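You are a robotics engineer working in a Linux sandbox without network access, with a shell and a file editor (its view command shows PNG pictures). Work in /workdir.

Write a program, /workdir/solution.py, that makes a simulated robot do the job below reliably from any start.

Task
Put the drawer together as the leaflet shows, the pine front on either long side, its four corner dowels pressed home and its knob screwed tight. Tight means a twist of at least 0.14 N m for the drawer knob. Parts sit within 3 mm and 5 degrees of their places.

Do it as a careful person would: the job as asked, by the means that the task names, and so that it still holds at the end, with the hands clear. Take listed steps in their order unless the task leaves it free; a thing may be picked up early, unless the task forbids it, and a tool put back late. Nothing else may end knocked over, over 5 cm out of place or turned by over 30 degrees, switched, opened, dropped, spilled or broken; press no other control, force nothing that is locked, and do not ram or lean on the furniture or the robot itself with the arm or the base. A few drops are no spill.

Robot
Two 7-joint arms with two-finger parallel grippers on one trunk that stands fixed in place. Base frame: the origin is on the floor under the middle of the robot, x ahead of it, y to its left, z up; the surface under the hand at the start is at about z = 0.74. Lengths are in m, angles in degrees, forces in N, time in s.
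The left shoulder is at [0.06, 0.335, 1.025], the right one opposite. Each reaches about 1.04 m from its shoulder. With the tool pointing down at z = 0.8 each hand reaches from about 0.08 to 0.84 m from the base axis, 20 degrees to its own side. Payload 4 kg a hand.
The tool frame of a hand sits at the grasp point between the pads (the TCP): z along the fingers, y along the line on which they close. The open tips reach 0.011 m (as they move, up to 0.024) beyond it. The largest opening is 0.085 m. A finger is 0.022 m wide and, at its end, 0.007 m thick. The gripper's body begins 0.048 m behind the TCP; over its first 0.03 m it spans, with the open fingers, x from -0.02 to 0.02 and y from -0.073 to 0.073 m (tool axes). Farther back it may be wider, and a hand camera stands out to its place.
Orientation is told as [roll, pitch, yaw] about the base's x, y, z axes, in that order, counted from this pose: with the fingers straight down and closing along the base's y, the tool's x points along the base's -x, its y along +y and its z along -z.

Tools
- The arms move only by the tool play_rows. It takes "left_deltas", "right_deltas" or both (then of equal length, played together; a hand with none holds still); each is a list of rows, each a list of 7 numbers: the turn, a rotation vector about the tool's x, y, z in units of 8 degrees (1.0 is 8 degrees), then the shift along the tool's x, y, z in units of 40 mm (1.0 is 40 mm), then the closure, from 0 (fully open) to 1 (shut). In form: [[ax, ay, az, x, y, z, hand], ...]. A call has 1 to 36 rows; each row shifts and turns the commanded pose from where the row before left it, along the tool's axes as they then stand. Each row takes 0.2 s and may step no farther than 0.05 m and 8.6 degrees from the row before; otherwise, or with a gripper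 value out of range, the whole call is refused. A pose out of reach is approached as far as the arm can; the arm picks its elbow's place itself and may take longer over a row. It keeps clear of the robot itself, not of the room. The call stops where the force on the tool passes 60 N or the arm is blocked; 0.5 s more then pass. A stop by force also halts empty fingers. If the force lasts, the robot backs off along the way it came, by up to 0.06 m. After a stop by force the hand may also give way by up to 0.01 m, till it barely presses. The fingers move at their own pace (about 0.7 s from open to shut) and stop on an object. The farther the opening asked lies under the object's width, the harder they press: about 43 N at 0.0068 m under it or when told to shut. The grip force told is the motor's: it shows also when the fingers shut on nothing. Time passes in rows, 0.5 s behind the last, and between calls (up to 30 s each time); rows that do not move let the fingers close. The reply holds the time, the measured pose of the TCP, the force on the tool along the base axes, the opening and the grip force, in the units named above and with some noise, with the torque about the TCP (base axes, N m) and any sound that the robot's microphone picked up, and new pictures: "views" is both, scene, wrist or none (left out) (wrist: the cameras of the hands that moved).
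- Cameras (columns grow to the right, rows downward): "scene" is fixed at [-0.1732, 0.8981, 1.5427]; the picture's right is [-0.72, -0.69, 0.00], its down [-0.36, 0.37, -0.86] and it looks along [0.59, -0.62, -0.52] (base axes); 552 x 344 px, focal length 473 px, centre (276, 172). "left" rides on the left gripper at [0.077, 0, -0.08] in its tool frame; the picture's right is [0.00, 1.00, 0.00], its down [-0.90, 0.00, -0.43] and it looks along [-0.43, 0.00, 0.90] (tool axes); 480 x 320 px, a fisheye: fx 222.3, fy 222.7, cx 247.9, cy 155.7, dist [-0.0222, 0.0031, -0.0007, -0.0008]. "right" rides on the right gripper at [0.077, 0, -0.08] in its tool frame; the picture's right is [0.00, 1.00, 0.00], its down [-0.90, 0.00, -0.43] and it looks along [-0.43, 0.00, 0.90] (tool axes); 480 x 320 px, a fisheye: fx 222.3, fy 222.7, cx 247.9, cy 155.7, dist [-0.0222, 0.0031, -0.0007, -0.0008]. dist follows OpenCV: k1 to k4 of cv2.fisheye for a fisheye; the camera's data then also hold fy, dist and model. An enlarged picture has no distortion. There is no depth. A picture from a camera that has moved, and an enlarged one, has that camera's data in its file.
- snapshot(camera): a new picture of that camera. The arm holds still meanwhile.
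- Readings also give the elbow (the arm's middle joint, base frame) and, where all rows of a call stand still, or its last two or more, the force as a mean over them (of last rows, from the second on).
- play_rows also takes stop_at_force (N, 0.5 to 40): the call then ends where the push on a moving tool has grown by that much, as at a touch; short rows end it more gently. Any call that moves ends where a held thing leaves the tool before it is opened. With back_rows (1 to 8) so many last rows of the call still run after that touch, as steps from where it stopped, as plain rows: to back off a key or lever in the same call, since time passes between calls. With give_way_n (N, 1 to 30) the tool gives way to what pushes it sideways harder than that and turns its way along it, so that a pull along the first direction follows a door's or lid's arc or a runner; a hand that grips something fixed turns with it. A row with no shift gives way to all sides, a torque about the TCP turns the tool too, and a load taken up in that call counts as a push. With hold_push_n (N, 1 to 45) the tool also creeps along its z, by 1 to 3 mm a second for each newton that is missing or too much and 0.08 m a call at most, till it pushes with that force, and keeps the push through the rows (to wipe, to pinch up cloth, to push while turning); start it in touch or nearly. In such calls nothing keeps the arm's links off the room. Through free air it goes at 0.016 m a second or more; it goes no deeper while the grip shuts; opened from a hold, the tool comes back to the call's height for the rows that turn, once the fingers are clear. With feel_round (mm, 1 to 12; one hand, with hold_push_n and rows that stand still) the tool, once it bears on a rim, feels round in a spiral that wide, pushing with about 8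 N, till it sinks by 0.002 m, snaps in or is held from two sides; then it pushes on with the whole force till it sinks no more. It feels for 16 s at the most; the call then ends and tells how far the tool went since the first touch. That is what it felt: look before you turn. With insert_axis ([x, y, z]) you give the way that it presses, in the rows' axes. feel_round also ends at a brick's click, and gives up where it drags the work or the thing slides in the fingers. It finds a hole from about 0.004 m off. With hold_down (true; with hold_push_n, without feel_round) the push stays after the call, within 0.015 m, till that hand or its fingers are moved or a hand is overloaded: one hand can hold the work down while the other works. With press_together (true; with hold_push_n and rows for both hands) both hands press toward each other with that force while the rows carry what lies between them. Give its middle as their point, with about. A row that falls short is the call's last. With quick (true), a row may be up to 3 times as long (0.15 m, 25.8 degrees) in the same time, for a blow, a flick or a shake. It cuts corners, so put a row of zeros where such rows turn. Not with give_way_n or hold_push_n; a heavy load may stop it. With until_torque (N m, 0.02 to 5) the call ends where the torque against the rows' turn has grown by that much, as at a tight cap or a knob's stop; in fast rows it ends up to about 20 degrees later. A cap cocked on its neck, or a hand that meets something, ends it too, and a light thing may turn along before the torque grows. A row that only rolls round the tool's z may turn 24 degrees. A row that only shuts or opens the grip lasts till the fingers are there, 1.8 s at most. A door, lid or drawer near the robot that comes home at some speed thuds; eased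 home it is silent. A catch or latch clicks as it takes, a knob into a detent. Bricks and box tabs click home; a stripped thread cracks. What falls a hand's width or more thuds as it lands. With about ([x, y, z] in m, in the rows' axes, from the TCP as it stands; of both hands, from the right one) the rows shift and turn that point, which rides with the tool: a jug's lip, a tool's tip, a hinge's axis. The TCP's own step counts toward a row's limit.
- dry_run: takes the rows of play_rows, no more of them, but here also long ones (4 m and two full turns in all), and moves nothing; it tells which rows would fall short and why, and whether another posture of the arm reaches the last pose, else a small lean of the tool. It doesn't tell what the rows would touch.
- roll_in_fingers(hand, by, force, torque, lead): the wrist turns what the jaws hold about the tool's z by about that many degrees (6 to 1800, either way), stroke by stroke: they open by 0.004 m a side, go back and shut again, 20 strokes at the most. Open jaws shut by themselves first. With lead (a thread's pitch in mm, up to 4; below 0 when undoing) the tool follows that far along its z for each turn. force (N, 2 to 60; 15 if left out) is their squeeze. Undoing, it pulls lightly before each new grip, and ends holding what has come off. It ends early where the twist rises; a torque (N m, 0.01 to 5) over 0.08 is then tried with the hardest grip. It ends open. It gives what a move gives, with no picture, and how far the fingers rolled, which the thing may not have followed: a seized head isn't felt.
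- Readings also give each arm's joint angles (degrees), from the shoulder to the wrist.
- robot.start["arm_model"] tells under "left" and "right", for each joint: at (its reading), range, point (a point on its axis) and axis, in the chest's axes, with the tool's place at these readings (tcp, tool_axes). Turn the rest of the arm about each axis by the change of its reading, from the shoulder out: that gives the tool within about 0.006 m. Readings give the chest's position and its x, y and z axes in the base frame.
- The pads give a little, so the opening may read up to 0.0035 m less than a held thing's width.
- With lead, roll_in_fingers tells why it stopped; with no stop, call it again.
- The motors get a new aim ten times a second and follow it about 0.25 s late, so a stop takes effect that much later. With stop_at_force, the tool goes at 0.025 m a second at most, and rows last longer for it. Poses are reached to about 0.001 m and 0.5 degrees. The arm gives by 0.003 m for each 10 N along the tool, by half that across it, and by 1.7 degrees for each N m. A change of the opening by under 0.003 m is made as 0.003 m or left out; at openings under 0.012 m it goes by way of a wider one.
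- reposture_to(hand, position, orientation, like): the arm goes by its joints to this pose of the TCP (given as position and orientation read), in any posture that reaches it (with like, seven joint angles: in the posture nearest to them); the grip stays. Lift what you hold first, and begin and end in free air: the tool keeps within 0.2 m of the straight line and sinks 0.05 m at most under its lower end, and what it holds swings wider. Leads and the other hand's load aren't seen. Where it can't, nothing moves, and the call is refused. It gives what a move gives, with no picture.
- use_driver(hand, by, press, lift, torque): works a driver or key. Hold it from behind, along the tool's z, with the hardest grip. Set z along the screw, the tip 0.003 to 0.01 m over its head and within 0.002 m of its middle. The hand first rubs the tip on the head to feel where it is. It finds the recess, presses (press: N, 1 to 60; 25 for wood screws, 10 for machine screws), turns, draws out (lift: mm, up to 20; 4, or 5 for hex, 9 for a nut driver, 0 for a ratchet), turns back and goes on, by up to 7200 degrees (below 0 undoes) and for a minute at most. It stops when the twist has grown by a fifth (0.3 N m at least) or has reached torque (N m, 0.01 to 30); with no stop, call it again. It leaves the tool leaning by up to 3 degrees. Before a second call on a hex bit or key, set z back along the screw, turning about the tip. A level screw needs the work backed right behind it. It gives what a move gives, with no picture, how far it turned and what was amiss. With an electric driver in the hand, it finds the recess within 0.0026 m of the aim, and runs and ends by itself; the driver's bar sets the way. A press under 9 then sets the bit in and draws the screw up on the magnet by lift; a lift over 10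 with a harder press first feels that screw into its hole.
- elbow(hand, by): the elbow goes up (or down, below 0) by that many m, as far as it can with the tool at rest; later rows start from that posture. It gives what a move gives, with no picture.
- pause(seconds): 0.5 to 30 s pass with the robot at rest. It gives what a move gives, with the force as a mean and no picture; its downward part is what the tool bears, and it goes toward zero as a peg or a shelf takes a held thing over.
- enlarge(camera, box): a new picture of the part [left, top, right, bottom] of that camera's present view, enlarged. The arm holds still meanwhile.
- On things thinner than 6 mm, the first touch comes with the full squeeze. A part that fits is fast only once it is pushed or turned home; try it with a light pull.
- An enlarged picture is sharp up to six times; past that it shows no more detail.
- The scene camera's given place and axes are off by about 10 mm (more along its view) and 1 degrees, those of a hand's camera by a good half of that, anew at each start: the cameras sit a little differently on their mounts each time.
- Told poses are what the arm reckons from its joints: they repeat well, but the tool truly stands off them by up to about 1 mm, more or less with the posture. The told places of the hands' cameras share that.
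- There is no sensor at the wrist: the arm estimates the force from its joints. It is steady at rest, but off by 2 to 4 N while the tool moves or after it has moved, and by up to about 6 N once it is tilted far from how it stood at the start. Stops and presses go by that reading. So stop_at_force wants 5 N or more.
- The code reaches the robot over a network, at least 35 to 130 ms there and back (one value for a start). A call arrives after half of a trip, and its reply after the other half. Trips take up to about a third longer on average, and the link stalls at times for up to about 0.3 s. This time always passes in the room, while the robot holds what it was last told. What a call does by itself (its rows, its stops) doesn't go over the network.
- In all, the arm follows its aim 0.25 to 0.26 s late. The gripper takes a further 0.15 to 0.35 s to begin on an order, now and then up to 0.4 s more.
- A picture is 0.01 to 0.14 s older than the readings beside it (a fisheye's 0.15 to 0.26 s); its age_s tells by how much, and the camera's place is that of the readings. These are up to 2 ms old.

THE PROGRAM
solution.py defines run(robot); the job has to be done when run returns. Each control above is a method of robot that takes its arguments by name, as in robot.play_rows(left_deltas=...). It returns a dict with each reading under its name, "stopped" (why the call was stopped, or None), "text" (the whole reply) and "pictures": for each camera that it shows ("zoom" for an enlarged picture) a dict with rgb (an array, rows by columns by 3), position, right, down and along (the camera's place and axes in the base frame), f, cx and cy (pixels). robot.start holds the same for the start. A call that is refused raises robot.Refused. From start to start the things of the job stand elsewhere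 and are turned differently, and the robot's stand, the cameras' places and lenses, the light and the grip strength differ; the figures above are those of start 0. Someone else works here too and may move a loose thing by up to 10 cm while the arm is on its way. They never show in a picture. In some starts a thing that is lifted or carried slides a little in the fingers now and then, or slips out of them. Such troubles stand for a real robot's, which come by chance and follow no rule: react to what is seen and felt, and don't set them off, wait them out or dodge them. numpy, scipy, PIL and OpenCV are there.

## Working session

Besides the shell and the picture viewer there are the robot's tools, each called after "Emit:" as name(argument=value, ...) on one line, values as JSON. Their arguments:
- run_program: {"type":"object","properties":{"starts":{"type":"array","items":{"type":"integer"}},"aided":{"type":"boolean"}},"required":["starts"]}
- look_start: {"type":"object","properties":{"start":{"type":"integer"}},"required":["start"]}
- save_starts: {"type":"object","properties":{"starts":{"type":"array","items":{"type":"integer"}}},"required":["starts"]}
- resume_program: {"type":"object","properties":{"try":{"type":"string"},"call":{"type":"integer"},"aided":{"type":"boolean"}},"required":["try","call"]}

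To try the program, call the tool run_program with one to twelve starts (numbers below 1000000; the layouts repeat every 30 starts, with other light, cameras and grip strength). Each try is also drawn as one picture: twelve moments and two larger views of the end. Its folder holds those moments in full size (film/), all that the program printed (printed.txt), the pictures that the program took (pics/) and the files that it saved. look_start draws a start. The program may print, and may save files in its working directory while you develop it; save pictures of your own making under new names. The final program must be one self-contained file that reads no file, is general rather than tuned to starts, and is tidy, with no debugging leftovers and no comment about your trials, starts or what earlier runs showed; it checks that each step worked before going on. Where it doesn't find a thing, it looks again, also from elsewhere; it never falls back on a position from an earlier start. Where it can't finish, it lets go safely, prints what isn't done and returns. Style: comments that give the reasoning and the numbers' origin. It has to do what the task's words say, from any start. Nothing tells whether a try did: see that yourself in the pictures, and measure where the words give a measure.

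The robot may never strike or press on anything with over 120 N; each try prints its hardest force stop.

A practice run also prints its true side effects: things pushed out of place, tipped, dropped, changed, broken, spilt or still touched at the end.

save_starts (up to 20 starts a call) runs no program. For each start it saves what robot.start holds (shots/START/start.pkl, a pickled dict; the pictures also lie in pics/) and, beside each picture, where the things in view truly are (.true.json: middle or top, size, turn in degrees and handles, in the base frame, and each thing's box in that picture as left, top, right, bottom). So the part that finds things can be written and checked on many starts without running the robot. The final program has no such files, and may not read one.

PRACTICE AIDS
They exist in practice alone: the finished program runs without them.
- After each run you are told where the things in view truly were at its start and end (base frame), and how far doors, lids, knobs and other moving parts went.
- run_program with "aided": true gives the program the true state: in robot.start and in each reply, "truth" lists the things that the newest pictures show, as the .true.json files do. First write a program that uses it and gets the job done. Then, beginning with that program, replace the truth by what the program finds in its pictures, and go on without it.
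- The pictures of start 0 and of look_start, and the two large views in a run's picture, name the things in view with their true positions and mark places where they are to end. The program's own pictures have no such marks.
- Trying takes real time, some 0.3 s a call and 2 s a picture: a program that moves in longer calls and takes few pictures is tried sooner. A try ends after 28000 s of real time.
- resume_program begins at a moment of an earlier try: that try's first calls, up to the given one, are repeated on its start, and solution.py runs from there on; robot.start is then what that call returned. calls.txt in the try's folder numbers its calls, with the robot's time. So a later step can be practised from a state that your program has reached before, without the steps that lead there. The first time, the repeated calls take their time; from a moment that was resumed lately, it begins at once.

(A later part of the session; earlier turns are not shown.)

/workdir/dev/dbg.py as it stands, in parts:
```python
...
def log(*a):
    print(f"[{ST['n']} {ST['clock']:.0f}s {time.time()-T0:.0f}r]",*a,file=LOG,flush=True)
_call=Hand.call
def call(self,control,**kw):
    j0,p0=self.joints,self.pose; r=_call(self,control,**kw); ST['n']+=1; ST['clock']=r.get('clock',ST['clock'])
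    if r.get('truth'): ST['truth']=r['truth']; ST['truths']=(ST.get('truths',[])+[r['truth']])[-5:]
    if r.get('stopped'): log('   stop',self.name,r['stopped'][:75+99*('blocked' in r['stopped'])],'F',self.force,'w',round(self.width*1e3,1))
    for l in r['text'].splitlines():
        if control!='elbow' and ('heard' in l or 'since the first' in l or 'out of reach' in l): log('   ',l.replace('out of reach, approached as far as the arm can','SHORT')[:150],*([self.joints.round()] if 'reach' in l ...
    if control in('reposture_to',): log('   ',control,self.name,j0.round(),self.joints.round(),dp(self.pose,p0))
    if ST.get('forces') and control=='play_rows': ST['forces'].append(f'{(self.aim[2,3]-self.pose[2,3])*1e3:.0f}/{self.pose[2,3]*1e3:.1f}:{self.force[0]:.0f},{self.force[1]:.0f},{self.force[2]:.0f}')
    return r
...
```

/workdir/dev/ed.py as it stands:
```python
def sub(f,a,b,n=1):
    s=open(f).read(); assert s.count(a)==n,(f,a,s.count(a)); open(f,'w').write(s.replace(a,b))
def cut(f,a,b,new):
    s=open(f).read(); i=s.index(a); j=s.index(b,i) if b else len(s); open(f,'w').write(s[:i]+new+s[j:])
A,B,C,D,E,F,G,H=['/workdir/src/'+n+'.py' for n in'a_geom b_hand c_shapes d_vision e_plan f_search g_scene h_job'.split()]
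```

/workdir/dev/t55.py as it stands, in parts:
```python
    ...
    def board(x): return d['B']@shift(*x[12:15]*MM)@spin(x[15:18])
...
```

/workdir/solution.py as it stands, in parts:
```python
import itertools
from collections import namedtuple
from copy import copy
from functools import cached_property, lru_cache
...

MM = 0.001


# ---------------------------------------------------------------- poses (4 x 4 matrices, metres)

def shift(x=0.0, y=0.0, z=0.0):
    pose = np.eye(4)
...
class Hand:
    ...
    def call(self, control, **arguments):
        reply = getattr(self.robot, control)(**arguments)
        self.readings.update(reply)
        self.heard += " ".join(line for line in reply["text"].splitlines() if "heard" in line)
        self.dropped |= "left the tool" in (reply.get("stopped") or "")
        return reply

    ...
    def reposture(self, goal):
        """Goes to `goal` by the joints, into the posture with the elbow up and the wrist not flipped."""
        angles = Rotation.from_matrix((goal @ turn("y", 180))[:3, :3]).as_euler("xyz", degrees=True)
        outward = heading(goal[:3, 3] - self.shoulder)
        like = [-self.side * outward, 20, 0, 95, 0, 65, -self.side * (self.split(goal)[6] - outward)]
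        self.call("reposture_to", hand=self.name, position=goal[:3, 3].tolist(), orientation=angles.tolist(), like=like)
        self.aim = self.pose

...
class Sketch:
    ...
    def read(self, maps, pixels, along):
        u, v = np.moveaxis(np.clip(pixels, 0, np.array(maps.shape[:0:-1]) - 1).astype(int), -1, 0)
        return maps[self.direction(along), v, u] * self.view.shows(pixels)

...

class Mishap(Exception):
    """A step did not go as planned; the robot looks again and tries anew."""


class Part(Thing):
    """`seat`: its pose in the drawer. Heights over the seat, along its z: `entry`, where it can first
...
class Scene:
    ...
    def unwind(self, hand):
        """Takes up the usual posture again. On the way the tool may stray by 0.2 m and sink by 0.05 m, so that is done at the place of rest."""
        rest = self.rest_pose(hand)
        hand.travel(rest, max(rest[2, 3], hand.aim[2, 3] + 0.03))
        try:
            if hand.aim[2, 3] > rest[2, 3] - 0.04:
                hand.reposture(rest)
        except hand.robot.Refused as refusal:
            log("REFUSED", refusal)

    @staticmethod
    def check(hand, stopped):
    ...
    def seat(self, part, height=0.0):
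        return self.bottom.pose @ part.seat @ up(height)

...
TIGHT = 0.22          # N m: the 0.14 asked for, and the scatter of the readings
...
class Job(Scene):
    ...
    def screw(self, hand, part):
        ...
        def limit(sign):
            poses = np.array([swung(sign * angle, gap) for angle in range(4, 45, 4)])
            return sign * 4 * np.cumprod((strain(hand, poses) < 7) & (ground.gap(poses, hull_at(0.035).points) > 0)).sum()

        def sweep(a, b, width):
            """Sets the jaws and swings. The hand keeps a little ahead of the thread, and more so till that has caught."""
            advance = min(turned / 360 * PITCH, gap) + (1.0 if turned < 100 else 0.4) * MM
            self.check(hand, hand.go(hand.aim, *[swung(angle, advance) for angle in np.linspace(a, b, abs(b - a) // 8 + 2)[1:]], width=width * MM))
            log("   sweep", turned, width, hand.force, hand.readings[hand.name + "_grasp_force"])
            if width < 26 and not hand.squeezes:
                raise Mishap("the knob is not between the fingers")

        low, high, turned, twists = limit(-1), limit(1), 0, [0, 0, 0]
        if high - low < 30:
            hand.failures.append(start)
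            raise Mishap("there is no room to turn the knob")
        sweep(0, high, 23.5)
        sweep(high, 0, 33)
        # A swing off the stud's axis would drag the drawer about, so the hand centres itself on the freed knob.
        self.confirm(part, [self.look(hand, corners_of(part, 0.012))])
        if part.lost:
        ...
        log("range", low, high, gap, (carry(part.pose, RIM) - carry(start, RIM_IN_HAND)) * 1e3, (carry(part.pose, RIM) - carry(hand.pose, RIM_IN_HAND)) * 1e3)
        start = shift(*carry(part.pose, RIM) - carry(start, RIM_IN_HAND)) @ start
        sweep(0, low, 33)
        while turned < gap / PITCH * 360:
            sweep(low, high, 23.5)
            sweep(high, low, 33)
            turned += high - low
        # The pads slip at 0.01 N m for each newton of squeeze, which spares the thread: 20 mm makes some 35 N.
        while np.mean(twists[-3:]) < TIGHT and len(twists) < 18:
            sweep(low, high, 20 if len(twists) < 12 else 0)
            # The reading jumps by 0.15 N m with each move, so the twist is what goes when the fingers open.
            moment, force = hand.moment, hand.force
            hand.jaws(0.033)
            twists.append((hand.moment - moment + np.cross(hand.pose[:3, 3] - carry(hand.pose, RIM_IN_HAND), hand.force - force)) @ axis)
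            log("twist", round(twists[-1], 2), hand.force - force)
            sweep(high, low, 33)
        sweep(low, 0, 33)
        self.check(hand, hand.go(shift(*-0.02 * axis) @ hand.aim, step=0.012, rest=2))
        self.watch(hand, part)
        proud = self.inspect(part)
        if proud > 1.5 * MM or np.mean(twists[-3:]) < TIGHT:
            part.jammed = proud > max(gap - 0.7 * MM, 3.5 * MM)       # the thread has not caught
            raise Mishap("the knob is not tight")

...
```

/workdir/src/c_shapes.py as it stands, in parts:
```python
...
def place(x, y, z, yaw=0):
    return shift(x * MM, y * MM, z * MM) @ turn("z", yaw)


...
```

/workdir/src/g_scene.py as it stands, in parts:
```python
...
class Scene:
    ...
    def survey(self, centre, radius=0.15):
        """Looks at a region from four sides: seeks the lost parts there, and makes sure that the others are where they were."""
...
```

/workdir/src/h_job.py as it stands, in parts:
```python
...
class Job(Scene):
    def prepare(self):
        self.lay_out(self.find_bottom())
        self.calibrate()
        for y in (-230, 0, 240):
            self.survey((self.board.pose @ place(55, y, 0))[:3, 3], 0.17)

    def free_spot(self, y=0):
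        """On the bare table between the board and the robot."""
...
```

```bash
cd /workdir && cat src/e_plan.py
```

```text
# ---------------------------------------------------------------- room for the hands

def tips(width):
    """How far the fingertips stand beyond the TCP: they swing on 57 mm links, 24 mm out when shut."""
    return 0.024 - 0.057 + np.sqrt(0.057 ** 2 - (width / 2 - 0.006) ** 2)


class Hull:
    """Boxes round a hand in its tool frame, as measured in the other hand's pictures."""
    stuff, boxes = "hand", np.zeros((0, 2, 3))

    def __init__(self, width):
        self.width, half, tip = width, width / 2 / MM, tips(width) / MM
        levels, inner, outer = [tip - 38, tip - 46, tip - 56, -48, -64, -85], [half, half * 0.8, half * 0.4, 0, 0], half + np.array([24, 33, 45, 58, 70])
        self.fingers = MM * np.array([span([-11, 11], [s * half, s * (half + thick)], z) for s in (-1, 1)
                                      for thick, z in ((7, [tip - 5, tip]), (12, [tip - 22, tip - 5]), (15, [tip - 38, tip - 22]))])
        self.links = MM * np.array([span([-20, 20], [s * inner[k], s * min(outer[k], 73)], levels[k:k + 2]) for s in (-1, 1) for k in range(5)])
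        self.body = MM * np.array([span([-38, 38], [-38, 38], [-135, -85]), span([-52, -30], [-17, 17], [-122, -82]),
                                   span([30, 100], [-14, 14], [-118, -82]), span([38, 87], [-45, 45], [-178, -132]),
                                   span([-46, 46], [-46, 46], [-355, -135])])
        self.pegs = np.r_[self.fingers, self.links, self.body]
        grow = np.array([[-1], [1]]) * MM
        self.finger_points = skin(self.fingers, 4 * MM)
        self.arm_points = np.r_[skin(self.links + 2 * grow, 7 * MM), skin(self.body + 8 * grow, 18 * MM)]
        self.points = np.r_[self.finger_points, self.arm_points]
        self.corners = skin(np.r_[self.fingers[::3], self.links[::5], self.body[2::2]], 1.0)


hull = lru_cache(None)(lambda millimetres: Hull(millimetres * MM))


def hull_at(width):
    return hull(int(round(np.clip(width, 0, OPENING) / MM)))


def carry_all(poses, points):
    return points @ poses[:, :3, :3].transpose(0, 2, 1) + poses[:, None, :3, 3]


class Ground:
    """The height of everything on the table, in 1 mm cells. What is clear of it stays clear going straight up."""
    CORNER, CELLS = np.array([0.15, -0.75]), (1000, 1500)

    def __init__(self, things, board):
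        self.table, self.yaw = carry(board, BOARD.bounds)[0, 2], heading(board[:3, 0])
        heights = np.full(self.CELLS, self.table, np.float32)
        points = np.vstack([np.zeros((0, 3))] + [carry(thing.pose, thing.shape.surface) for thing in things])
        points = points[np.argsort(points[:, 2])]
        heights[self.cells(points)] = points[:, 2]
        # The leaflet leans back on its stand behind the board.
        behind = self.CORNER[0] + np.arange(self.CELLS[0]) * MM - carry(board, [0.245, 0, 0])[0]
        heights = np.maximum(heights, (self.table + np.clip(3 * behind, 0, 0.35))[:, None]).astype(np.float32)
        self.maps = [cv2.dilate(heights, cv2.getStructuringElement(cv2.MORPH_ELLIPSE if size > 3 else cv2.MORPH_RECT, (size, size))) for size in (3, 7, 25)]
        self.maps.append(cv2.erode(self.maps[0], np.ones((7, 7))))

    def height(self, points, berth=0):
        """The ground under `points`, widened by 1, 3 or 12 mm (berth 0, 1, 2) or narrowed by 2 mm (berth 3)."""
        return self.maps[berth][self.cells(points)]

    def cells(self, points):
        return tuple(np.clip(((points[..., a] - self.CORNER[a]) / MM).astype(int), 0, self.CELLS[a] - 1) for a in range(2))

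    def gap(self, poses, points, berth=0):
        """For each pose, the least height of `points` over the ground."""
        points = carry_all(np.reshape(poses, (-1, 4, 4)), points)
        return (points[..., 2] - self.height(points, berth)).min(1)

    def bears(self, poses, points, within):
        """Whether a thing could rest at each pose: it neither floats nor lies far inside the ground."""
        points = carry_all(poses, points)
        return (((points[..., 2] - self.height(points, 1)).min(1) < within)
                & ((points[..., 2] < self.height(points, 3) - within).mean(1) < 0.1))


def strain(hand, poses):
    """How awkward each pose is for the arm; 10 and more is out of its range. It takes the elbow to be up."""
    def beyond(value, easy, limit):
        return 10 * np.maximum((value - easy) / (limit - easy), 0) ** 3

    def angle(a, b):
        return np.degrees(np.arccos(np.clip((unit(a) * unit(b)).sum(-1), -1, 1)))

    along, (elbow, wrist) = poses[..., :3, 2], hand.limbs(poses)
    length = norm(wrist - hand.shoulder, axis=-1)
    hinge = np.cross(wrist - elbow, along)
    fifth, sixth, seventh = angle(hinge, np.cross([0, 0, 1], wrist - hand.shoulder)), angle(wrist - elbow, along), angle(hinge, -poses[..., :3, 1])
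    # The wrist may also bend backward, with the joints before and behind it turned by half a turn; it returns from that badly.
    twist = np.minimum(beyond(fifth, 50, 165) + beyond(seventh, 80, 155), 1 + beyond(180 - fifth, 30, 165) + beyond(180 - seventh, 60, 155))
    return (beyond(length, 0.6, 0.722) + beyond(length, 0.38, 0.265) + beyond(sixth, 70, 115) + twist + beyond(angle(along, np.array([0, 0, -1])), 10, 125)
            + beyond(-hand.side * wrist[..., 1], -0.05, 0.35) + beyond(norm(wrist[..., :2], axis=-1), 0.32, 0.17))


# ---------------------------------------------------------------- grips

Grip = namedtuple("Grip", "pose width centre firm")     # tool in the part's frame; centre and RMS radius of the contact
RIM, RIM_IN_HAND = np.array([[0, 0, 5.5], [0, 0, 15]]) * MM      # the knob is held by the rim of its head, 8 mm from the fingertips


def knob_grips():
    """The firm grips, on the rim, serve for turning it. The others, with the fingertips only, get it up from wherever it lies."""
    found = []
    holds = [(RIM, 26 * MM, np.eye(4), range(0, 181, 10)), (np.array([0, 0, -10.5 * MM]), 16 * MM, np.eye(4), range(90, 181, 10)),
             (np.zeros(3), 24 * MM, turn("x", 90), [0])]        # across its head, across its foot, from end to end
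    for (centre, width, frame, angles), flip in itertools.product(holds, (0, 180)):
        places = [(np.array([x * MM, 0, tips(width) - 4 * MM]), 3 * MM) for x in (-7, -3.5, 0, 3.5, 7)] + [(RIM_IN_HAND, 8 * MM)] * (centre is RIM)
        for angle, (in_hand, firm) in itertools.product(angles, places):
            pose = shift(*centre) @ frame @ turn("y", angle) @ turn("z", flip) @ shift(*-in_hand)
            if not clash(pose, width + MM, np.eye(4), KNOB.points, 0.0):
                found.append((pose, width, centre, firm))
    return Grip(*map(np.array, zip(*found)))


@lru_cache(None)
def grips(shape):
    """All the ways to pinch a shape, as one Grip of arrays."""
    if shape is KNOB:
        return knob_grips()
    found, pegs = [], shape.surface[len(shape.points):]
    # Besides square across its faces, a leaning panel can be pinched by its two long edges, and a dowel by its ends.
    for roll, angle in [*itertools.product([0] if shape is DOWEL else (0, 60, 75, 90, 105, 120), range(0, 360, 15)), *[(90, 90)] * (shape is DOWEL)]:
        frame = turn("x", roll) @ turn("y", angle)
        points = shape.points @ frame[:3, :3]
        low, high = points[:, 1].min(), points[:, 1].max()
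        faces = [points[abs(points[:, 1] - side) < 0.3 * MM] for side in (low, high)]
        proud = pegs @ frame[:3, :3]
        proud = proud[abs(proud[:, 1] - (low + high) / 2) > (high - low) / 2]
        tip, step = tips(high - low), 2 * MM if shape is DOWEL else 8 * MM
        for across in np.arange(-15, 16) * step:
            under = [face[abs(face[:, 0] - across) < 10.5 * MM] for face in faces]
            if not all(map(len, under)):
                continue
            # The part must stay before the links, and before the body and the camera.
            deepest = min(points[(points[:, 0] > across - a) & (points[:, 0] < across + b), 2].min() + room
                          for a, b, room in ((0.022, 0.022, 0.04), (0.105, 0.105, 0.095)))
            deepest = min([deepest, *proud[abs(proud[:, 0] - across) < 0.016, 2] - 2 * MM])
            for depth in max(face[:, 2].min() for face in under) + np.array([3, 4.5, 9, 14, 19, 25]) * MM:
                pads = [face[(face[:, 2] < depth) & (face[:, 2] > depth - 0.037)] for face in under]
                if depth > deepest or not all(map(len, pads)):
                    break
                a, b = (pad.mean(0) for pad in pads)
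                if norm((a - b)[::2]) < 0.62 * (high - low):       # within the pads' friction
                    firm = min(np.sqrt(pad[:, ::2].var(0).sum()) for pad in pads) * min(1, (depth - max(a[2], b[2])) / (4 * MM)) ** 0.5
                    found += [(frame @ shift(across, (low + high) / 2, depth - tip) @ turn("z", flip), high - low,
                               carry(frame, (a + b) / 2), firm * (1 if roll % 90 == 0 else 0.6)) for flip in (0, 180)]
    grip = Grip(*map(np.array, zip(*found)))
    keep = (grip.firm > 1.2 * MM) & (abs(((grip.centre - grip.pose[:, :3, 3]) * grip.pose[:, :3, 0]).sum(1)) < (1 if shape is not DOWEL else 9 * MM))
    return Grip(*(column[keep] for column in grip))


def fit_for_work(shape):
    return grips(shape).firm > (5 * MM if shape is KNOB else 0)


def way_in(poses):
    """The direction from which the jaws come over a thing: as near to straight above as passes between them."""
    closing = poses[..., :3, 1]
    return unit(np.array([0, 0, 1]) - closing * closing[..., 2:])


def room_cost(poses, width, ground):
    """The cost of the crowding at each tool pose (inf: it collides), and how far each jaw may open beyond `width`."""
    cost, spare = np.full(len(poses), np.inf), np.zeros(len(poses))
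    shut = hull_at(width)
    live = np.flatnonzero(ground.gap(poses, shut.finger_points) > 0.3 * MM)
    live = live[ground.gap(poses[live], shut.arm_points) > 0]
    for extra, berth, price in ((7 * MM, 1, 0), (4.5 * MM, 1, 0.3), (4 * MM, 0, 1.0), (2 * MM, 0, 2.5)):
        opened = hull_at(width + 2 * extra)
        backed = poses[live].copy()
        backed[:, :3, 3] += 0.02 * way_in(backed)
        clear = (ground.gap(poses[live], opened.finger_points, berth) > 0.3 * MM) & (ground.gap(backed, opened.finger_points) > 0)
        clear[clear] = ground.gap(poses[live[clear]], opened.arm_points) > 0
        cost[live[clear]], spare[live[clear]] = price, extra
        live = live[~clear]
    return cost, spare


Station = namedtuple("Station", "poses ground tilt")     # equivalent poses of a part; the tool's best tilt there, or None
Choice = namedtuple("Choice", "cost hand width grip tools spares")      # the tool's pose and the jaws' spare room at each station


def lying(part, ground, tilt=None):
    """The station at which a part is now. The grips of a round one are listed for one azimuth only."""
    twins = [turn("z", angle) for angle in range(0, 360, 15)] if isinstance(part.shape, Turned) else [np.eye(4)]
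    return Station([part.pose @ twin for twin in twins], ground, tilt)


def rank(hand, shape, stations, count=1, balance=1.0, allowed=None):
    """The cheapest grips that serve at all the stations. Cheap bounds come first, so that few need the full test."""
    grip = grips(shape)
    sideways = ((grip.centre - grip.pose[:, :3, 3]) * grip.pose[:, :3, 0]).sum(1)
    own = (4 * MM / grip.firm) ** 2 + balance * (grip.centre[:, 0] / 0.02) ** 2 + (sideways / (6 * MM)) ** 2
    if allowed is not None:
        own = np.where(allowed, own, np.inf)
    tools, bounds = [], []
    for station in stations:
        poses = np.array(station.poses)[:, None] @ grip.pose
        cost = strain(hand, poses) + (poses[..., 2, 1] / 0.5) ** 2 + hand.shunned(poses)
        if station.tilt is not None:
            cost += ((np.degrees(np.arctan2(poses[..., 2, 0], -poses[..., 2, 2])) - station.tilt) / 22) ** 2
        cost[(cost > 10) | (poses[..., 2, 2] > -0.2) | np.isinf(own)] = np.inf
        for width in np.unique(grip.width):
            live = np.isfinite(cost) & (grip.width == width)
            cost[live] += np.where(station.ground.gap(poses[live], hull_at(width).corners) > 0, 0, np.inf)
        tools.append(poses)
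        bounds.append(cost)
    least = own + sum(bound.min(0) for bound in bounds)
    found = []
    for index in np.argsort(least)[:np.isfinite(least).sum()][:2500]:
        if len(found) >= count and found[count - 1].cost <= least[index]:
            break
        total, chosen, spares = own[index], [], []
        for station, poses, bound in zip(stations, tools, bounds):
            live = np.flatnonzero(bound[:, index] < bound[:, index].min() + 4)
            cost, spare = room_cost(poses[live, index], grip.width[index], station.ground)
            cost += bound[live, index]
            total += cost.min()
            chosen.append(poses[live[cost.argmin()], index])
            spares.append(spare[cost.argmin()])
            if np.isinf(total):
                break
        else:
            found.append(Choice(total, hand, grip.width[index], grip.pose[index], chosen, spares))
            found.sort(key=lambda choice: choice.cost)
    return found[:count]


def clash(pose, width, other_pose, points, margin):
    """Whether `points`, carried by `other_pose`, come within `margin` of a hand."""
    points = carry(inv(pose) @ other_pose, points)
    return inside(hull_at(width).pegs, points[norm(points[:, :2], axis=1) < 0.105 + margin], margin).any()


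def arms_meet(hand, pose, other, other_pose):
    """Whether two arms, each some 0.1 m thick, come too near each other."""
    a, b = (np.linspace([h.shoulder, *h.limbs(p)], [*h.limbs(p), carry(p, [0, 0, -0.17])], 8).reshape(-1, 3) for h, p in ((hand, pose), (other, other_pose)))
    return norm(a[:, None] - b, axis=2).min() < 0.15


def vantages(hand, target, eyes, ground):
    """Tool poses that put the camera at one of `eyes` and `target` in the part of the picture
    above the fingers (12 degrees over its middle), with their costs."""
    turns = np.array([aiming([0, 0, 0], bearing, tilt) for bearing in range(0, 360, 20) for tilt in (0, 15, 30, 45, 60)])
    poses = np.repeat(turns[None], len(eyes), 0)
    poses[..., :3, 3] = np.array(eyes)[:, None] - turns[:, :3, :3] @ CAMERA[:3, 3]
    poses = poses.reshape(-1, 4, 4)
    x, y, z = np.einsum("ni,nij->jn", target - (poses @ CAMERA)[:, :3, 3], (poses @ CAMERA)[:, :3, :3])
    cost = strain(hand, poses) + (np.degrees(np.arctan2(x, z)) / 22) ** 2 + ((np.degrees(np.arctan2(y, z)) + 12) / 8) ** 2 + hand.shunned(poses)
    poses, cost = poses[cost < 10], cost[cost < 10]
    clear = (ground.gap(poses, hull_at(OPENING).points[::3], 2) > 0.03) & (poses[:, 2, 3] > ground.table + 0.12)
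    return poses[clear], cost[clear]


def meeting(giver, taker, shape, spot, ground):
    """The part's pose over `spot` at which two hands with these grips are most at ease, and its cost."""
    poses = np.tile(shift(*spot), (6000, 1, 1))
    poses[:, :3, :3] = Rotation.random(len(poses), 0).as_matrix()
    cost = 0
    for choice in (giver, taker):
        tools = poses @ choice.grip
        cost = cost + strain(choice.hand, tools) + choice.hand.shunned(tools) + 2 * (1 + choice.hand.side * tools[:, 1, 2]) ** 2
    pose = poses[cost.argmin()]
    points = np.vstack([shape.points] + [carry(choice.grip, hull_at(choice.width + 0.02).points) for choice in (giver, taker)])
    return up(0.03 - ground.gap(pose, points, 2)[0]) @ pose, cost.min()


def handovers(giver, taker, shape, here, there, spot):
    """Pairs of grips by which one hand picks a part up near an end and the other takes it from there."""
    along = grips(shape).centre[:, 2 if isinstance(shape, Turned) else 0]
    picks = [choice for side in (-1, 1) for least in (0.5, 0.75)
             for choice in rank(giver, shape, [here], 8, 0.05, side * along > least * abs(along).max())]
    seats = rank(taker, shape, [there], 16, allowed=fit_for_work(shape)) if picks else []
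    if shape is KNOB:       # it is so short that the two pairs of jaws must cross
        seats = [choice._replace(grip=turn("z", angle) @ choice.grip) for choice in seats for angle in (90, 270)]
    found = []
    for first, second in sorted(itertools.product(picks, seats), key=lambda pair: pair[0].cost + pair[1].cost):
        wide, points = first.width + 0.016, hull_at(second.width + 0.02).points
        if not (any(clash(first.grip @ up(-a), wide, second.grip @ up(-b), points, 3 * MM) for a, b in ((0, 0), (0, 0.03), (0.03, 0)))
                or clash(first.grip, first.width, second.grip, hull_at(second.width).points, 1.5 * MM)):
            pose, cost = meeting(first, second, shape, spot, here.ground)
            found.append((first.cost + second.cost + cost, first, second, pose))
            if len(found) == 12:
                break
    return found


# ---------------------------------------------------------------- shoving what cannot be gripped

Shove = namedtuple("Shove", "cost hand width tool stroke on_top")


def strokes_into_open(part, rest, hands):
    """Level moves of a part toward room and reach, with their costs. `rest` is the ground without it."""
    points = carry(part.pose, part.shape.points[::5])
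    crowd = cv2.GaussianBlur(np.clip(rest.maps[0] - points[:, 2].max(), 0, 0.05), None, 20)      # 20 mm: half the breadth of a hand's links

    # A sample of the grips from above that the part would allow if it lay alone.
    tools = (np.array(lying(part, rest).poses)[:, None] @ grips(part.shape).pose).reshape(-1, 4, 4)
    widths = np.resize(grips(part.shape).width, len(tools))
    lowest = tools[:, 2, 3] + tools[:, 2, 2] * tips(widths) - 0.011 * abs(tools[:, 2, 0])
    usable = np.flatnonzero((tools[:, 2, 2] < -0.85) & (abs(tools[:, 2, 1]) < 0.3) & (lowest > points[:, 2].min() + 0.3 * MM))
    usable = usable[::len(usable) // 60 + 1]

    def hardship(stroke):
        tool = aiming(part.middle + stroke + [0, 0, 0.02], 0)
        crowding = [cost for width in np.unique(widths[usable]) for cost in room_cost(shift(*stroke) @ tools[usable[widths[usable] == width]], width, rest)[0]]
        return (600 * crowd[rest.cells(points + stroke)].mean() + min(strain(hand, tool) for hand in hands) + 20 * norm(stroke)
                + np.minimum(sorted([*crowding, 8])[:4], 8).mean())

    for azimuth in range(0, 360, 15):
        strokes = np.arange(21)[:, None] * 4 * MM * turn("z", azimuth)[:3, 0]
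        gaps = rest.gap([shift(*stroke) for stroke in strokes], points, 3)
        strokes = strokes[np.cumprod(gaps > min(gaps[0], 0) - 2 * MM) > 0][4::2]
        if len(strokes):
            stroke = min(strokes, key=hardship)
            yield hardship(stroke) - hardship(0 * stroke), stroke


def shoves(hand, width, part, strokes, ground, rest):
    """Ways to do `strokes` with a fingertip, tried at random: from behind the part or, by friction, from on top of it."""
    random, count, shell = np.random.default_rng(len(hand.failures)), 150000, hull_at(width)
    ends = shell.finger_points[shell.finger_points[:, 2] > tips(width) - MM]
    turns = np.array([aiming([0, 0, 0], ground.yaw + bearing, tilt) @ turn("x", roll)
                      for bearing in range(0, 360, 15) for tilt in (-30, -12, 0, 0, 0, 12, 30) for roll in (-25, -12, 0, 12, 25)])
    poses = random.choice(turns[strain(hand, shift(*part.middle) @ turns) < 10], count)
    spots = random.choice(carry(part.pose, part.shape.points), count) + random.normal(size=(count, 3)) * 9 * MM
    poses[:, :3, 3] = spots - poses[:, :3, 1] * random.choice([-1, 1], (count, 1)) * (width / 2 + 3.5 * MM) - poses[:, :3, 2] * tips(width)
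    lift = MM - ground.gap(poses, ends)
    poses[:, 2, 3] += lift
    live = np.flatnonzero(spots[:, 2] + lift < corners_of(part)[:, 2].max() + 3 * MM)
    live = live[ground.gap(poses[live], shell.corners) > 0]
    poses, spots = poses[live], spots[live]
    on_top = rest.gap(poses, ends) > 5.5 * MM
    # A fingertip should have a millimetre of play beside the part, or else bear well on it.
    doubtful = np.where(on_top, ground.gap(poses, ends[abs(ends[:, 0]) < 8 * MM], 3) > 3 * MM, ground.gap(poses, ends, 1) < -MM)
    cost = strain(hand, poses) + hand.shunned(poses) + 20 * (1 + poses[:, 2, 2]) + 4 * width + np.where(on_top, 2 + 10 * doubtful, 1.5 * doubtful)
    live = np.argsort(cost)[:(cost < 10).sum()]
    live = np.concatenate([some[ground.gap(poses[some], shell.points[::3]) > 0] for some in np.array_split(live[:60000], 30)])
    for gain, stroke in strokes:
        way = unit(stroke)
        ahead = shift(*8 * MM * way) @ poses[live]
        rolls = part.shape is DOWEL and abs(way @ part.pose[:3, 2]) < 0.9
        useful = live[np.where(on_top[live], not rolls, ground.gap(ahead, ends, 3) < -1.5 * MM) & (rest.gap(ahead, ends) > 0)]
        # Pushed off its middle, the part turns rather than moves.
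        total = gain + cost[useful] + 2 * (np.cross(spots[useful] - part.middle, way)[:, 2] / part.shape.bounds[1].max()) ** 2
        for price, k in sorted(zip(total, useful))[:30]:
            whole = stroke + way * 4 * MM * ~on_top[k]
            if rest.gap([shift(*step) @ poses[k] for step in np.linspace(0, whole, 16)], shell.points).min() > 4 * MM * on_top[k]:
                yield Shove(price, hand, width, poses[k], whole, on_top[k])
                break
```

```bash
cd /workdir && cat src/f_search.py
```

```text
# ---------------------------------------------------------------- seeking a part whose place is not known

FLIPS = np.array([np.eye(4), turn("x", 180), turn("y", 180), turn("z", 180)])      # these leave a box as it is


def pick_apart(order, features, count):
    """The first `count` of `order` whose features differ by more than 1 from all those taken before."""
    taken = []
    while len(order) and len(taken) < count:
        taken.append(order[0])
        order = order[norm(features[order] - features[order[0]], axis=1) > 1]
    return np.array(taken, int)


class Sketch:
    """The straight edges of a picture that no known thing accounts for."""
    BINS = 12       # of direction

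    def __init__(self, view, known):
        self.view = view
        logs = np.log(cv2.GaussianBlur(view.image, None, 0.8) + 25)
        layers = (logs.mean(2) - 3.2) * 104, (logs[..., 0] - logs[..., 2]) * 170 + 100       # brightness and warmth
        found = [cv2.createLineSegmentDetector().detect(layer.clip(0, 255).astype(np.uint8))[0] for layer in layers]
        segments = np.vstack([np.zeros((0, 2, 2))] + [lines.reshape(-1, 2, 2) + 0.5 for lines in found if lines is not None])
        segments = segments[norm(segments[:, 1] - segments[:, 0], axis=1) > 8]
        edges = Edges(view, known, [])
        self.known = self.nearness(edges.middle[:, None] + edges.along[:, None] * [[-0.6], [0.6]], 2.0)
        samples, along = np.linspace(segments[:, 0], segments[:, 1], 7), segments[:, 1] - segments[:, 0]
        rays = self.rays(samples[3])
        self.segments = segments[(self.read(self.known, samples, along).mean(0) < 0.5) & (cast(view.hands, view.eye, rays)[1] < 0)]
        self.fresh = self.nearness(self.segments, 2.5)

    def direction(self, along):
        return np.round(np.arctan2(along[..., 1], along[..., 0]) * self.BINS / np.pi).astype(int) % self.BINS

    def nearness(self, segments, tolerance):
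        """For each direction a map: 1 on the segments that run about that way, falling off over `tolerance` pixels."""
        maps = np.ones((self.BINS, *self.view.image.shape[:2]), np.uint8)
        for (a, b), direction in zip((segments * 16 - 8).astype(int).tolist(), self.direction(segments[:, 1] - segments[:, 0])):
            for k in (-1, 0, 1):
                cv2.line(maps[(direction + k) % self.BINS], a, b, 0, shift=4)
        return np.exp(-0.5 * (np.array([cv2.distanceTransform(m, cv2.DIST_L2, 3) for m in maps]).clip(0, 50) / tolerance) ** 2)

    def read(self, maps, pixels, along):
        u, v = np.moveaxis(np.clip(pixels, 0, np.array(maps.shape[:0:-1]) - 1).astype(int), -1, 0)
        return maps[self.direction(along), v, u] * self.view.shows(pixels)

    def rays(self, pixels):
        lens = self.view.picture
        flat = (pixels - [lens["cx"], lens["cy"]]) / lens["f"]
        return unit(np.concatenate([flat, np.ones_like(flat[..., :1])], -1)) @ self.view.camera[:3, :3].T

    def support(self, points, directions):
        pixels = self.view.project(points)
        return self.read(self.fresh, pixels, self.view.project(points + 0.002 * directions) - pixels)


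def lines_in_space(sketches, ground):
    """Stretches of line over the table on which the unexplained edges of two or more pictures agree."""
    found = [np.zeros((0, 2, 3))]
    for a, b in itertools.permutations(sketches, 2):
        rays, others = a.rays(a.segments), b.rays(b.segments)
        own, planes = (unit(np.cross(r[:, 0], r[:, 1])) for r in (rays, others))
        reach = (planes @ (b.view.eye - a.view.eye))[:, None] / (np.einsum("nek,mk->nme", rays, planes) + 1e-9)
        ends = (a.view.eye + reach[..., None] * rays[:, None])[(reach > 0.1).all(2) & (reach < 0.7).all(2) & (abs(own @ planes.T) < 0.985)]
        height = ends[..., 2] - ground.table
        found.append(ends[(height > -0.004).all(1) & (height < 0.13).all(1) & (abs(norm(ends[:, 1] - ends[:, 0], axis=1) - 0.13) < 0.11)])
    ends = np.vstack(found)
    ends = ends[ground.height(ends.mean(1), 3) < ends[..., 2].mean(1) + 0.004]
    along = ends[:, 1] - ends[:, 0]
    support = np.sort([sketch.support(np.linspace(ends[:, 0], ends[:, 1], 9), unit(along)).mean(0) for sketch in sketches], axis=0)
    score = support[:-1].sum(0) ** 2 * norm(along, axis=1) ** 0.7
    return ends[pick_apart(np.argsort(-score), np.c_[ends.mean(1), abs(along) / 2] / 0.004, 50)]


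def framed(points, x_axes, rolls):
    """Poses at `points` with these x axes, rolled about them by `rolls` radians."""
    level = unit(np.cross([0.001, 0.002, 1], x_axes))
    y_axes = level * np.cos(rolls)[:, None] + np.cross(x_axes, level) * np.sin(rolls)[:, None]
    poses = np.tile(np.eye(4), (len(points), 1, 1))
    poses[:, :3] = np.stack([x_axes, y_axes, np.cross(x_axes, y_axes), points], -1)
    return poses


def guesses_by_edges(shape, sketches, ground):
    """Lays the long edges of `shape` on lines in space at random, then breeds the poses that match best."""
    random, count = np.random.default_rng(0), 120000
    lines = lines_in_space(sketches, ground)
    if not len(lines):
        return []
    lines = lines[(random.random(count) ** 1.5 * len(lines)).astype(int)]
    poses = framed(lines.mean(1), unit(lines[:, 1] - lines[:, 0]) * random.choice([-1, 1], (count, 1)), random.uniform(0, 2 * np.pi, count))
    spots = shape.bounds[1] * random.choice([-1, 1], (count, 3))
    spots[:, 0] = random.uniform(-1, 1, count) * np.maximum(shape.bounds[1, 0] - norm(lines[:, 1] - lines[:, 0], axis=1) / 2, 0.004)
    poses[:, :3, 3] -= np.einsum("nij,nj->ni", poses[:, :3, :3], spots)

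    lengths = norm(shape.lines[:, 1] - shape.lines[:, 0], axis=1)
    which = np.repeat(np.arange(len(lengths)), np.round(np.sqrt(lengths / (6 * MM)) * (lengths > 5 * MM)).astype(int))
    along = shape.lines[which, 1] - shape.lines[which, 0]
    part = (np.arange(len(which)) - np.searchsorted(which, which) + 0.5) / np.bincount(which)[which]
    points, faces, weight = shape.lines[which, 0] + along * part[:, None], shape.corners[which], np.sqrt(lengths[which])

    def rate(batch):
        places, directions, score = carry_all(batch, points), unit(along) @ batch[:, :3, :3].transpose(0, 2, 1), 0
        for sketch in sketches:
            eyes = np.einsum("ni,nij->nj", sketch.view.eye - batch[:, :3, 3], batch[:, :3, :3])
            facing = (np.einsum("nj,pfj->npf", eyes, faces) > np.einsum("pj,pfj->pf", points, faces)).any(2)
            score = score + (sketch.support(places, directions) * facing) @ weight
        return score

    corners = skin(shape.bounds[None], 1.0)
    for size, kept in ((1.0, 400), (0.7, 200), (0.5, 120), (0.3, 60), (0.0, 14)):
        poses = poses[carry_all(poses, corners)[..., 2].min(1) > ground.table - 0.005]
        poses = poses[:60000][ground.bears(poses[:60000], points[::3], 0.008)][:30000]
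        if not len(poses):
            return []
        scores = np.concatenate([rate(poses[first:first + 2000]) for first in range(0, len(poses), 2000)])
        features = np.c_[poses[:, :3, 3] / 0.005, poses[:, :3, 0] / 0.05, poses[:, :3, 1] / 0.2]
        poses = poses[pick_apart(np.argsort(-scores)[:4000], features, kept)]
        if size:
            steps = np.tile(np.eye(4), (len(poses), 20, 1, 1))
            noise = random.normal(size=(len(poses), 16, 6)) * size
            steps[:, 4:, :3, :3] = Rotation.from_rotvec((noise[..., 3:] * [0.1, 0.015, 0.015]).reshape(-1, 3)).as_matrix().reshape(-1, 16, 3, 3)
            steps[:, 4:, :3, 3], steps[:, :4] = noise[..., :3] * [4 * MM, 1.2 * MM, 1.2 * MM], FLIPS
            poses = (poses[:, None] @ steps).reshape(-1, 4, 4)
    return list(poses)


def looked_at(views, ground):
    """The place on the table that the views are aimed at."""
    middle = np.mean([view.eye + view.camera[:3, 2] * (ground.table + 0.04 - view.eye[2]) / view.camera[2, 2] for view in views], 0)
    return np.r_[middle[:2], ground.table]


def guesses_by_flanks(sketches, ground):
    """Dowels that lie flat between two unexplained edges. In the trough, which is of the same wood, nothing else gives them away."""
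    random, count = np.random.default_rng(0), 200000
    middles = looked_at([sketch.view for sketch in sketches], ground) + random.uniform(-0.2, 0.2, (count, 3))
    middles[:, 2] = ground.height(middles) + 3 * MM
    middles = middles[abs(middles[:, 2] - ground.table - 0.02) < 0.004]       # on the board, or on the trough's floor
    axes = circle(1, 0, 360)[random.integers(180, size=len(middles))]
    points, score = middles + np.array([-0.016, 0, 0.016])[:, None, None] * axes, 0
    for sketch in sketches:
        aside = 3 * MM * unit(np.cross(axes, middles - sketch.view.eye))
        score = score + np.prod([0.2 + sketch.support(points + sign * aside, axes).mean(0) for sign in (-1, 1)], 0)
    best = pick_apart(np.argsort(-score)[:5000], np.c_[middles / 0.02, abs(axes) / 0.5], 6)
    return list(framed(middles[best], axes[best], np.zeros(len(best))) @ turn("y", 90))


def colour_layer(shape, view, known):
    """A view that shows how yellow things are (for the knob), or how much redder than what lies round them (for a dowel)."""
    red, green, blue = np.moveaxis(np.log(cv2.GaussianBlur(view.image, None, 1.5) + 12), -1, 0)
    if shape is KNOB:
        layer = green - blue - 0.7 * (red - green)
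        layer -= np.median(layer)
    else:
        layer = (red - green - 0.4 * (green - blue)) * 200 + 100
        width = int(view.picture["f"] * 0.036) * 2 + 1      # three dowels, from 0.25 m
        layer = (layer - cv2.medianBlur(layer.clip(0, 255).astype(np.uint8), width)) / 40
    for thing in known:
        for block in np.r_[thing.shape.boxes, thing.shape.pegs] if thing.shape.stuff == shape.stuff else []:
            if np.ptp(block[:, 2]) > 5 * MM:        # all but the trough's floor
                outline = view.project(carry(thing.pose, skin(block[None] + [[-MM], [MM]], 1.0)))
                cv2.fillConvexPoly(layer, cv2.convexHull(outline.clip(-3000, 3000).astype(np.int32)), 0.0)
    view = copy(view)
    view.image = np.dstack([np.clip(layer, -0.5, 0.5)] * 3)       # so that no single view decides
    return view


def in_walls(points, known):
    """Which points lie in a wall or its grooves. These are as dark and as wide as a dowel."""
    walls = [thing for thing in known if thing.shape in (SIDE, BACK, FRONT)]
    return sum((inside(wall.shape.bounds[None], carry(inv(wall.pose), points), MM) for wall in walls), np.zeros(np.shape(points)[:-1])) > 0


def guesses_by_colour(shape, views, known, ground):
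    """Finds the places in space that have the colour of the knob, or of a dowel, in all views."""
    layers = [colour_layer(shape, view, known) for view in views]

    def colour(points):
        """The mean over the views but the worst, in which the thing may be hidden."""
        pixels = [view.project(points) for view in layers]
        seen = np.sort([view.sample(p)[..., 0] * view.shows(p) for view, p in zip(layers, pixels)], axis=0)
        return (seen[len(views) > 2:].mean(0) + 0.3 * seen[0]) * ~in_walls(points, known)

    grid = np.mgrid[-0.2:0.2:0.003, -0.2:0.2:0.003, 0.003:0.1:0.003].reshape(3, -1).T + looked_at(views, ground)
    grid = grid[(grid[:, 2] > ground.height(grid, 3)) & (grid[:, 2] < ground.height(grid, 2) + 0.025)]
    grid = grid[:len(grid) // 100 * 100].reshape(-1, 100, 3)
    scores, grid = colour(grid).ravel(), grid.reshape(-1, 3)
    peaks = grid[pick_apart(np.argsort(-scores)[:6000], grid / 0.025, 4 if shape is KNOB else 16)]
    if shape is DOWEL:
        random, count = np.random.default_rng(0), 6000 * len(peaks)
        axes = unit(random.normal(size=(count, 3)) * np.c_[np.ones((count, 2)), random.choice([0, 1], count)])       # half of them level
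        middles = np.repeat(peaks, 6000, 0) + axes * random.uniform(-0.02, 0.02, (count, 1)) + random.normal(size=(count, 3)) * 2 * MM
        poses = framed(middles, axes, np.zeros(count)) @ turn("y", 90)
        rated = np.concatenate([colour(carry_all(some, np.linspace([0, 0, -0.02], [0, 0, 0.02], 11))).mean(1) for some in np.split(poses, len(peaks))])
        return list(poses[pick_apart(np.argsort(-rated)[:20000], np.c_[middles / 0.02, abs(axes) / 0.5], 14)])
    # The knob stands on either end, or lies with its axis 70 degrees from upright.
    tilts, found = [(0, 0), (0, 180), *itertools.product(range(0, 360, 30), [70]), *itertools.product(range(0, 360, 60), (35, 110))], []
    for peak in peaks:
        near = grid[(norm(grid - peak, axis=1) < 0.02) & (scores > 0.8 * scores[norm(grid - peak, axis=1) < 0.02].max())].mean(0)
        poses = np.array([shift(*near) @ turn("z", azimuth) @ turn("y", tilt) @ up(-2 * MM) for azimuth, tilt in tilts])
        poses[:, 2, 3] -= np.clip(ground.gap(poses, shape.points), -8 * MM, 8 * MM)
        found += list(poses)
    return found


def stands_in(pose, hints):
    return any(norm((inv(hint) @ pose)[:2, 3]) < 3 * MM and abs(hint[:3, 2] @ pose[:3, 2]) > 0.98 for hint in hints)


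def search(part, views, known, ground, hints):
    """The pose of `part` that best explains what the views show beyond the known things, and the share of its edges seen.
    `hints` are slots and holes, where it may stand although that is inside the ground."""
    shape, sketches = part.shape, [Sketch(view, known) for view in views]

    def explained(pose):
        seen = expected = 0.0
        for sketch in sketches:
            edges = Edges(sketch.view, [part.at(pose)], known)
            weight = edges.weight * (1 - sketch.read(sketch.known, edges.middle, edges.along))
            seen, expected = seen + edges.shown() @ weight, expected + weight.sum()
        return seen / (expected + 1e-9), expected

    def judged(pose, doubt):
        pose = fit([part.at(pose)], known, views, pose, doubt, 20) @ pose
        share, expected = explained(pose)
        if not stands_in(pose, hints):
            if not ground.bears(pose[None], shape.points, 0.004)[0] or in_walls(pose[:3, 3], known):
                return 0.0, 0.0, pose
        if part.misses(pose) > 2 and isinstance(shape, Turned):     # what can be neither taken nor shoved is a trick of the light
            return 0.0, 0.0, pose
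        if shape is DOWEL and share > 0.4:      # the shadow along an edge looks like one, but goes on beyond its ends
            share -= max(0, np.mean([explained(pose @ up(z))[0] for z in (-0.03, 0.03)]) - 0.35)
        return expected * (share - 0.5), share, pose

    if isinstance(shape, Turned):
        guesses = [*hints, *guesses_by_colour(shape, views, known, ground), *(guesses_by_flanks(sketches, ground) if shape is DOWEL else [])]
        results, flips = [judged(pose, [3, 3, 3, 10, 10, 0.01]) for pose in guesses], FLIPS[:1]
    else:
        results, flips = [judged(pose, [3, 1.5, 1.5, 4, 1, 1]) for pose in [*hints, *guesses_by_edges(shape, sketches, ground)]], FLIPS
    if not results:
        return None, 0.0
    best = max(results, key=lambda result: result[0])[2]
    score, share, pose = max(results + [judged(best @ flip, [4, 1, 1, 2, 0.5, 0.5]) for flip in flips], key=lambda result: result[0])
    return pose, share * (score > 3 or share < 0.6)


def wrong_way_round(part, others, views):
    """Whether a panel's grooves and notches are clearly elsewhere than they are believed to be."""
    if isinstance(part.shape, Turned):
        return False
    scores = [expected * (share - 0.5) for expected, share in (evidence([part.at(part.pose @ flip)], others, views) for flip in FLIPS)]
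    return max(scores) > scores[0] + 4
```

```bash
cd /workdir && grep -l Traceback runs/*/log.txt | tail -5; cp -r src src_bak_046 && cat > /tmp/e1.py <<'EOF'
exec(open('/workdir/dev/ed.py').read())
sub(A,'import itertools\nfrom collections import namedtuple\n','''"""Puts the drawer together in the leaflet's order: sides, back, front, dowels, dividers, trough, knob.

The parts are known as solid shapes and are located by laying their edges on the pictures of the hands' cameras.
For each part, a grip is planned that has room both where it lies and at its seat. Over the seat both cameras
measure how it lies in the fingers; then it is lowered by touch, let go, measured again and pressed if it stands proud.
A step that fails raises Mishap; the robot then frees its hands, looks where things are now, and plans anew.
"""
import itertools
from collections import namedtuple
from contextlib import suppress
''')
sub(A,'MM = 0.001\n','''MM = 0.001


class Mishap(Exception):
    """A step did not go as planned; the robot looks again and tries anew."""
''')
sub(G,'''class Mishap(Exception):
    """A step did not go as planned; the robot looks again and tries anew."""


''','')
sub(B,'''        reply = getattr(self.robot, control)(**arguments)
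''','''        try:
            reply = getattr(self.robot, control)(**arguments)
        except self.robot.Refused as refusal:
            raise Mishap(f"{control} was refused: {refusal}") from refusal
''')
sub(G,'''        try:
            if hand.aim[2, 3] > rest[2, 3] - 0.04:
                hand.reposture(rest)
        except hand.robot.Refused as refusal:
            log("REFUSED", refusal)
''','''        if hand.aim[2, 3] > rest[2, 3] - 0.04:
            with suppress(Mishap):      # if that is refused, the arm goes on in the posture that it has
                hand.reposture(rest)
''')
sub(H,'limit(-1), limit(1), 0, [0, 0, 0]','limit(-1), limit(1), 0, [0] * 4')
sub(H,'''        while np.mean(twists[-3:]) < TIGHT and len(twists) < 18:
            sweep(low, high, 20 if len(twists) < 12 else 0)
            # The reading jumps by 0.15 N m with each move, so the twist is what goes when the fingers open.''',
'''        while np.mean(twists[-4:]) < TIGHT and len(twists) < 20:
            sweep(low, high, 20 if len(twists) < 12 else 0)
            # The reading jumps by 0.15 N m with each move, so the twist is what goes when the fingers open, as a mean of four.''')
sub(H,'np.mean(twists[-3:]) < TIGHT:','np.mean(twists[-4:]) < TIGHT:')
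sub('/workdir/dev/dbg.py',"    j0,p0=self.joints,self.pose; r=_call(self,control,**kw); ST","    j0,p0=self.joints,self.pose\n    try: r=_call(self,control,**kw)\n    except Mishap as m: log('REFUSED',m); raise\n    ST")
EOF
python3 /tmp/e1.py && cat > mk.sh <<'EOF'
#!/bin/bash
cd /workdir
if [ $# -eq 0 ]; then cat src/*.py | grep -v '^ *log(' > solution.py; else cat src/*.py "$@" > solution.py; fi
python3 -c "exec(open('solution.py').read().replace(\"open('log.txt','w')\",'None'))"
EOF
./mk.sh && grep -n "log(" solution.py | cut -c1-100; python3 -m pyflakes solution.py 2>&1 | head; awk 'length>160' solution.py | wc -l; awk '{print length}' solution.py | sort -n | tail -1; ./mk.sh dev/dbg.py
```

```text
runs/034_start1/log.txt
1016:        logs = np.log(cv2.GaussianBlur(view.image, None, 0.8) + 25)
1147:    red, green, blue = np.moveaxis(np.log(cv2.GaussianBlur(view.image, None, 1.5) + 12), -1, 0)
1417:            woody = (np.log(np.maximum(red - 0.5 * blue, 25)) - np.log(25)) * view.shows(pixels
1614:                logs = np.log(view.sample(pixels[:, None])[:, 0] + 12).mean(1)
python3.13: No module named pyflakes
3
174
```

```bash
cd /workdir && cat > /tmp/e2.py <<'EOF'
exec(open('/workdir/dev/ed.py').read())
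sub(H,'''        for y in (-230, 0, 240):
            self.survey((self.board.pose @ place(55, y, 0))[:3, 3], 0.17)
''','''        for y in (-230, 0, 240):
            with suppress(Mishap):      # each part is looked at again before it is taken
                self.survey((self.board.pose @ place(55, y, 0))[:3, 3], 0.17)
''')
EOF
python3 /tmp/e2.py && ./mk.sh dev/dbg.py && df -h /workdir | tail -1 && du -sh runs
```

```text
/dev/vda        252G  7.1G   75G   9% /
5.5G	runs
```

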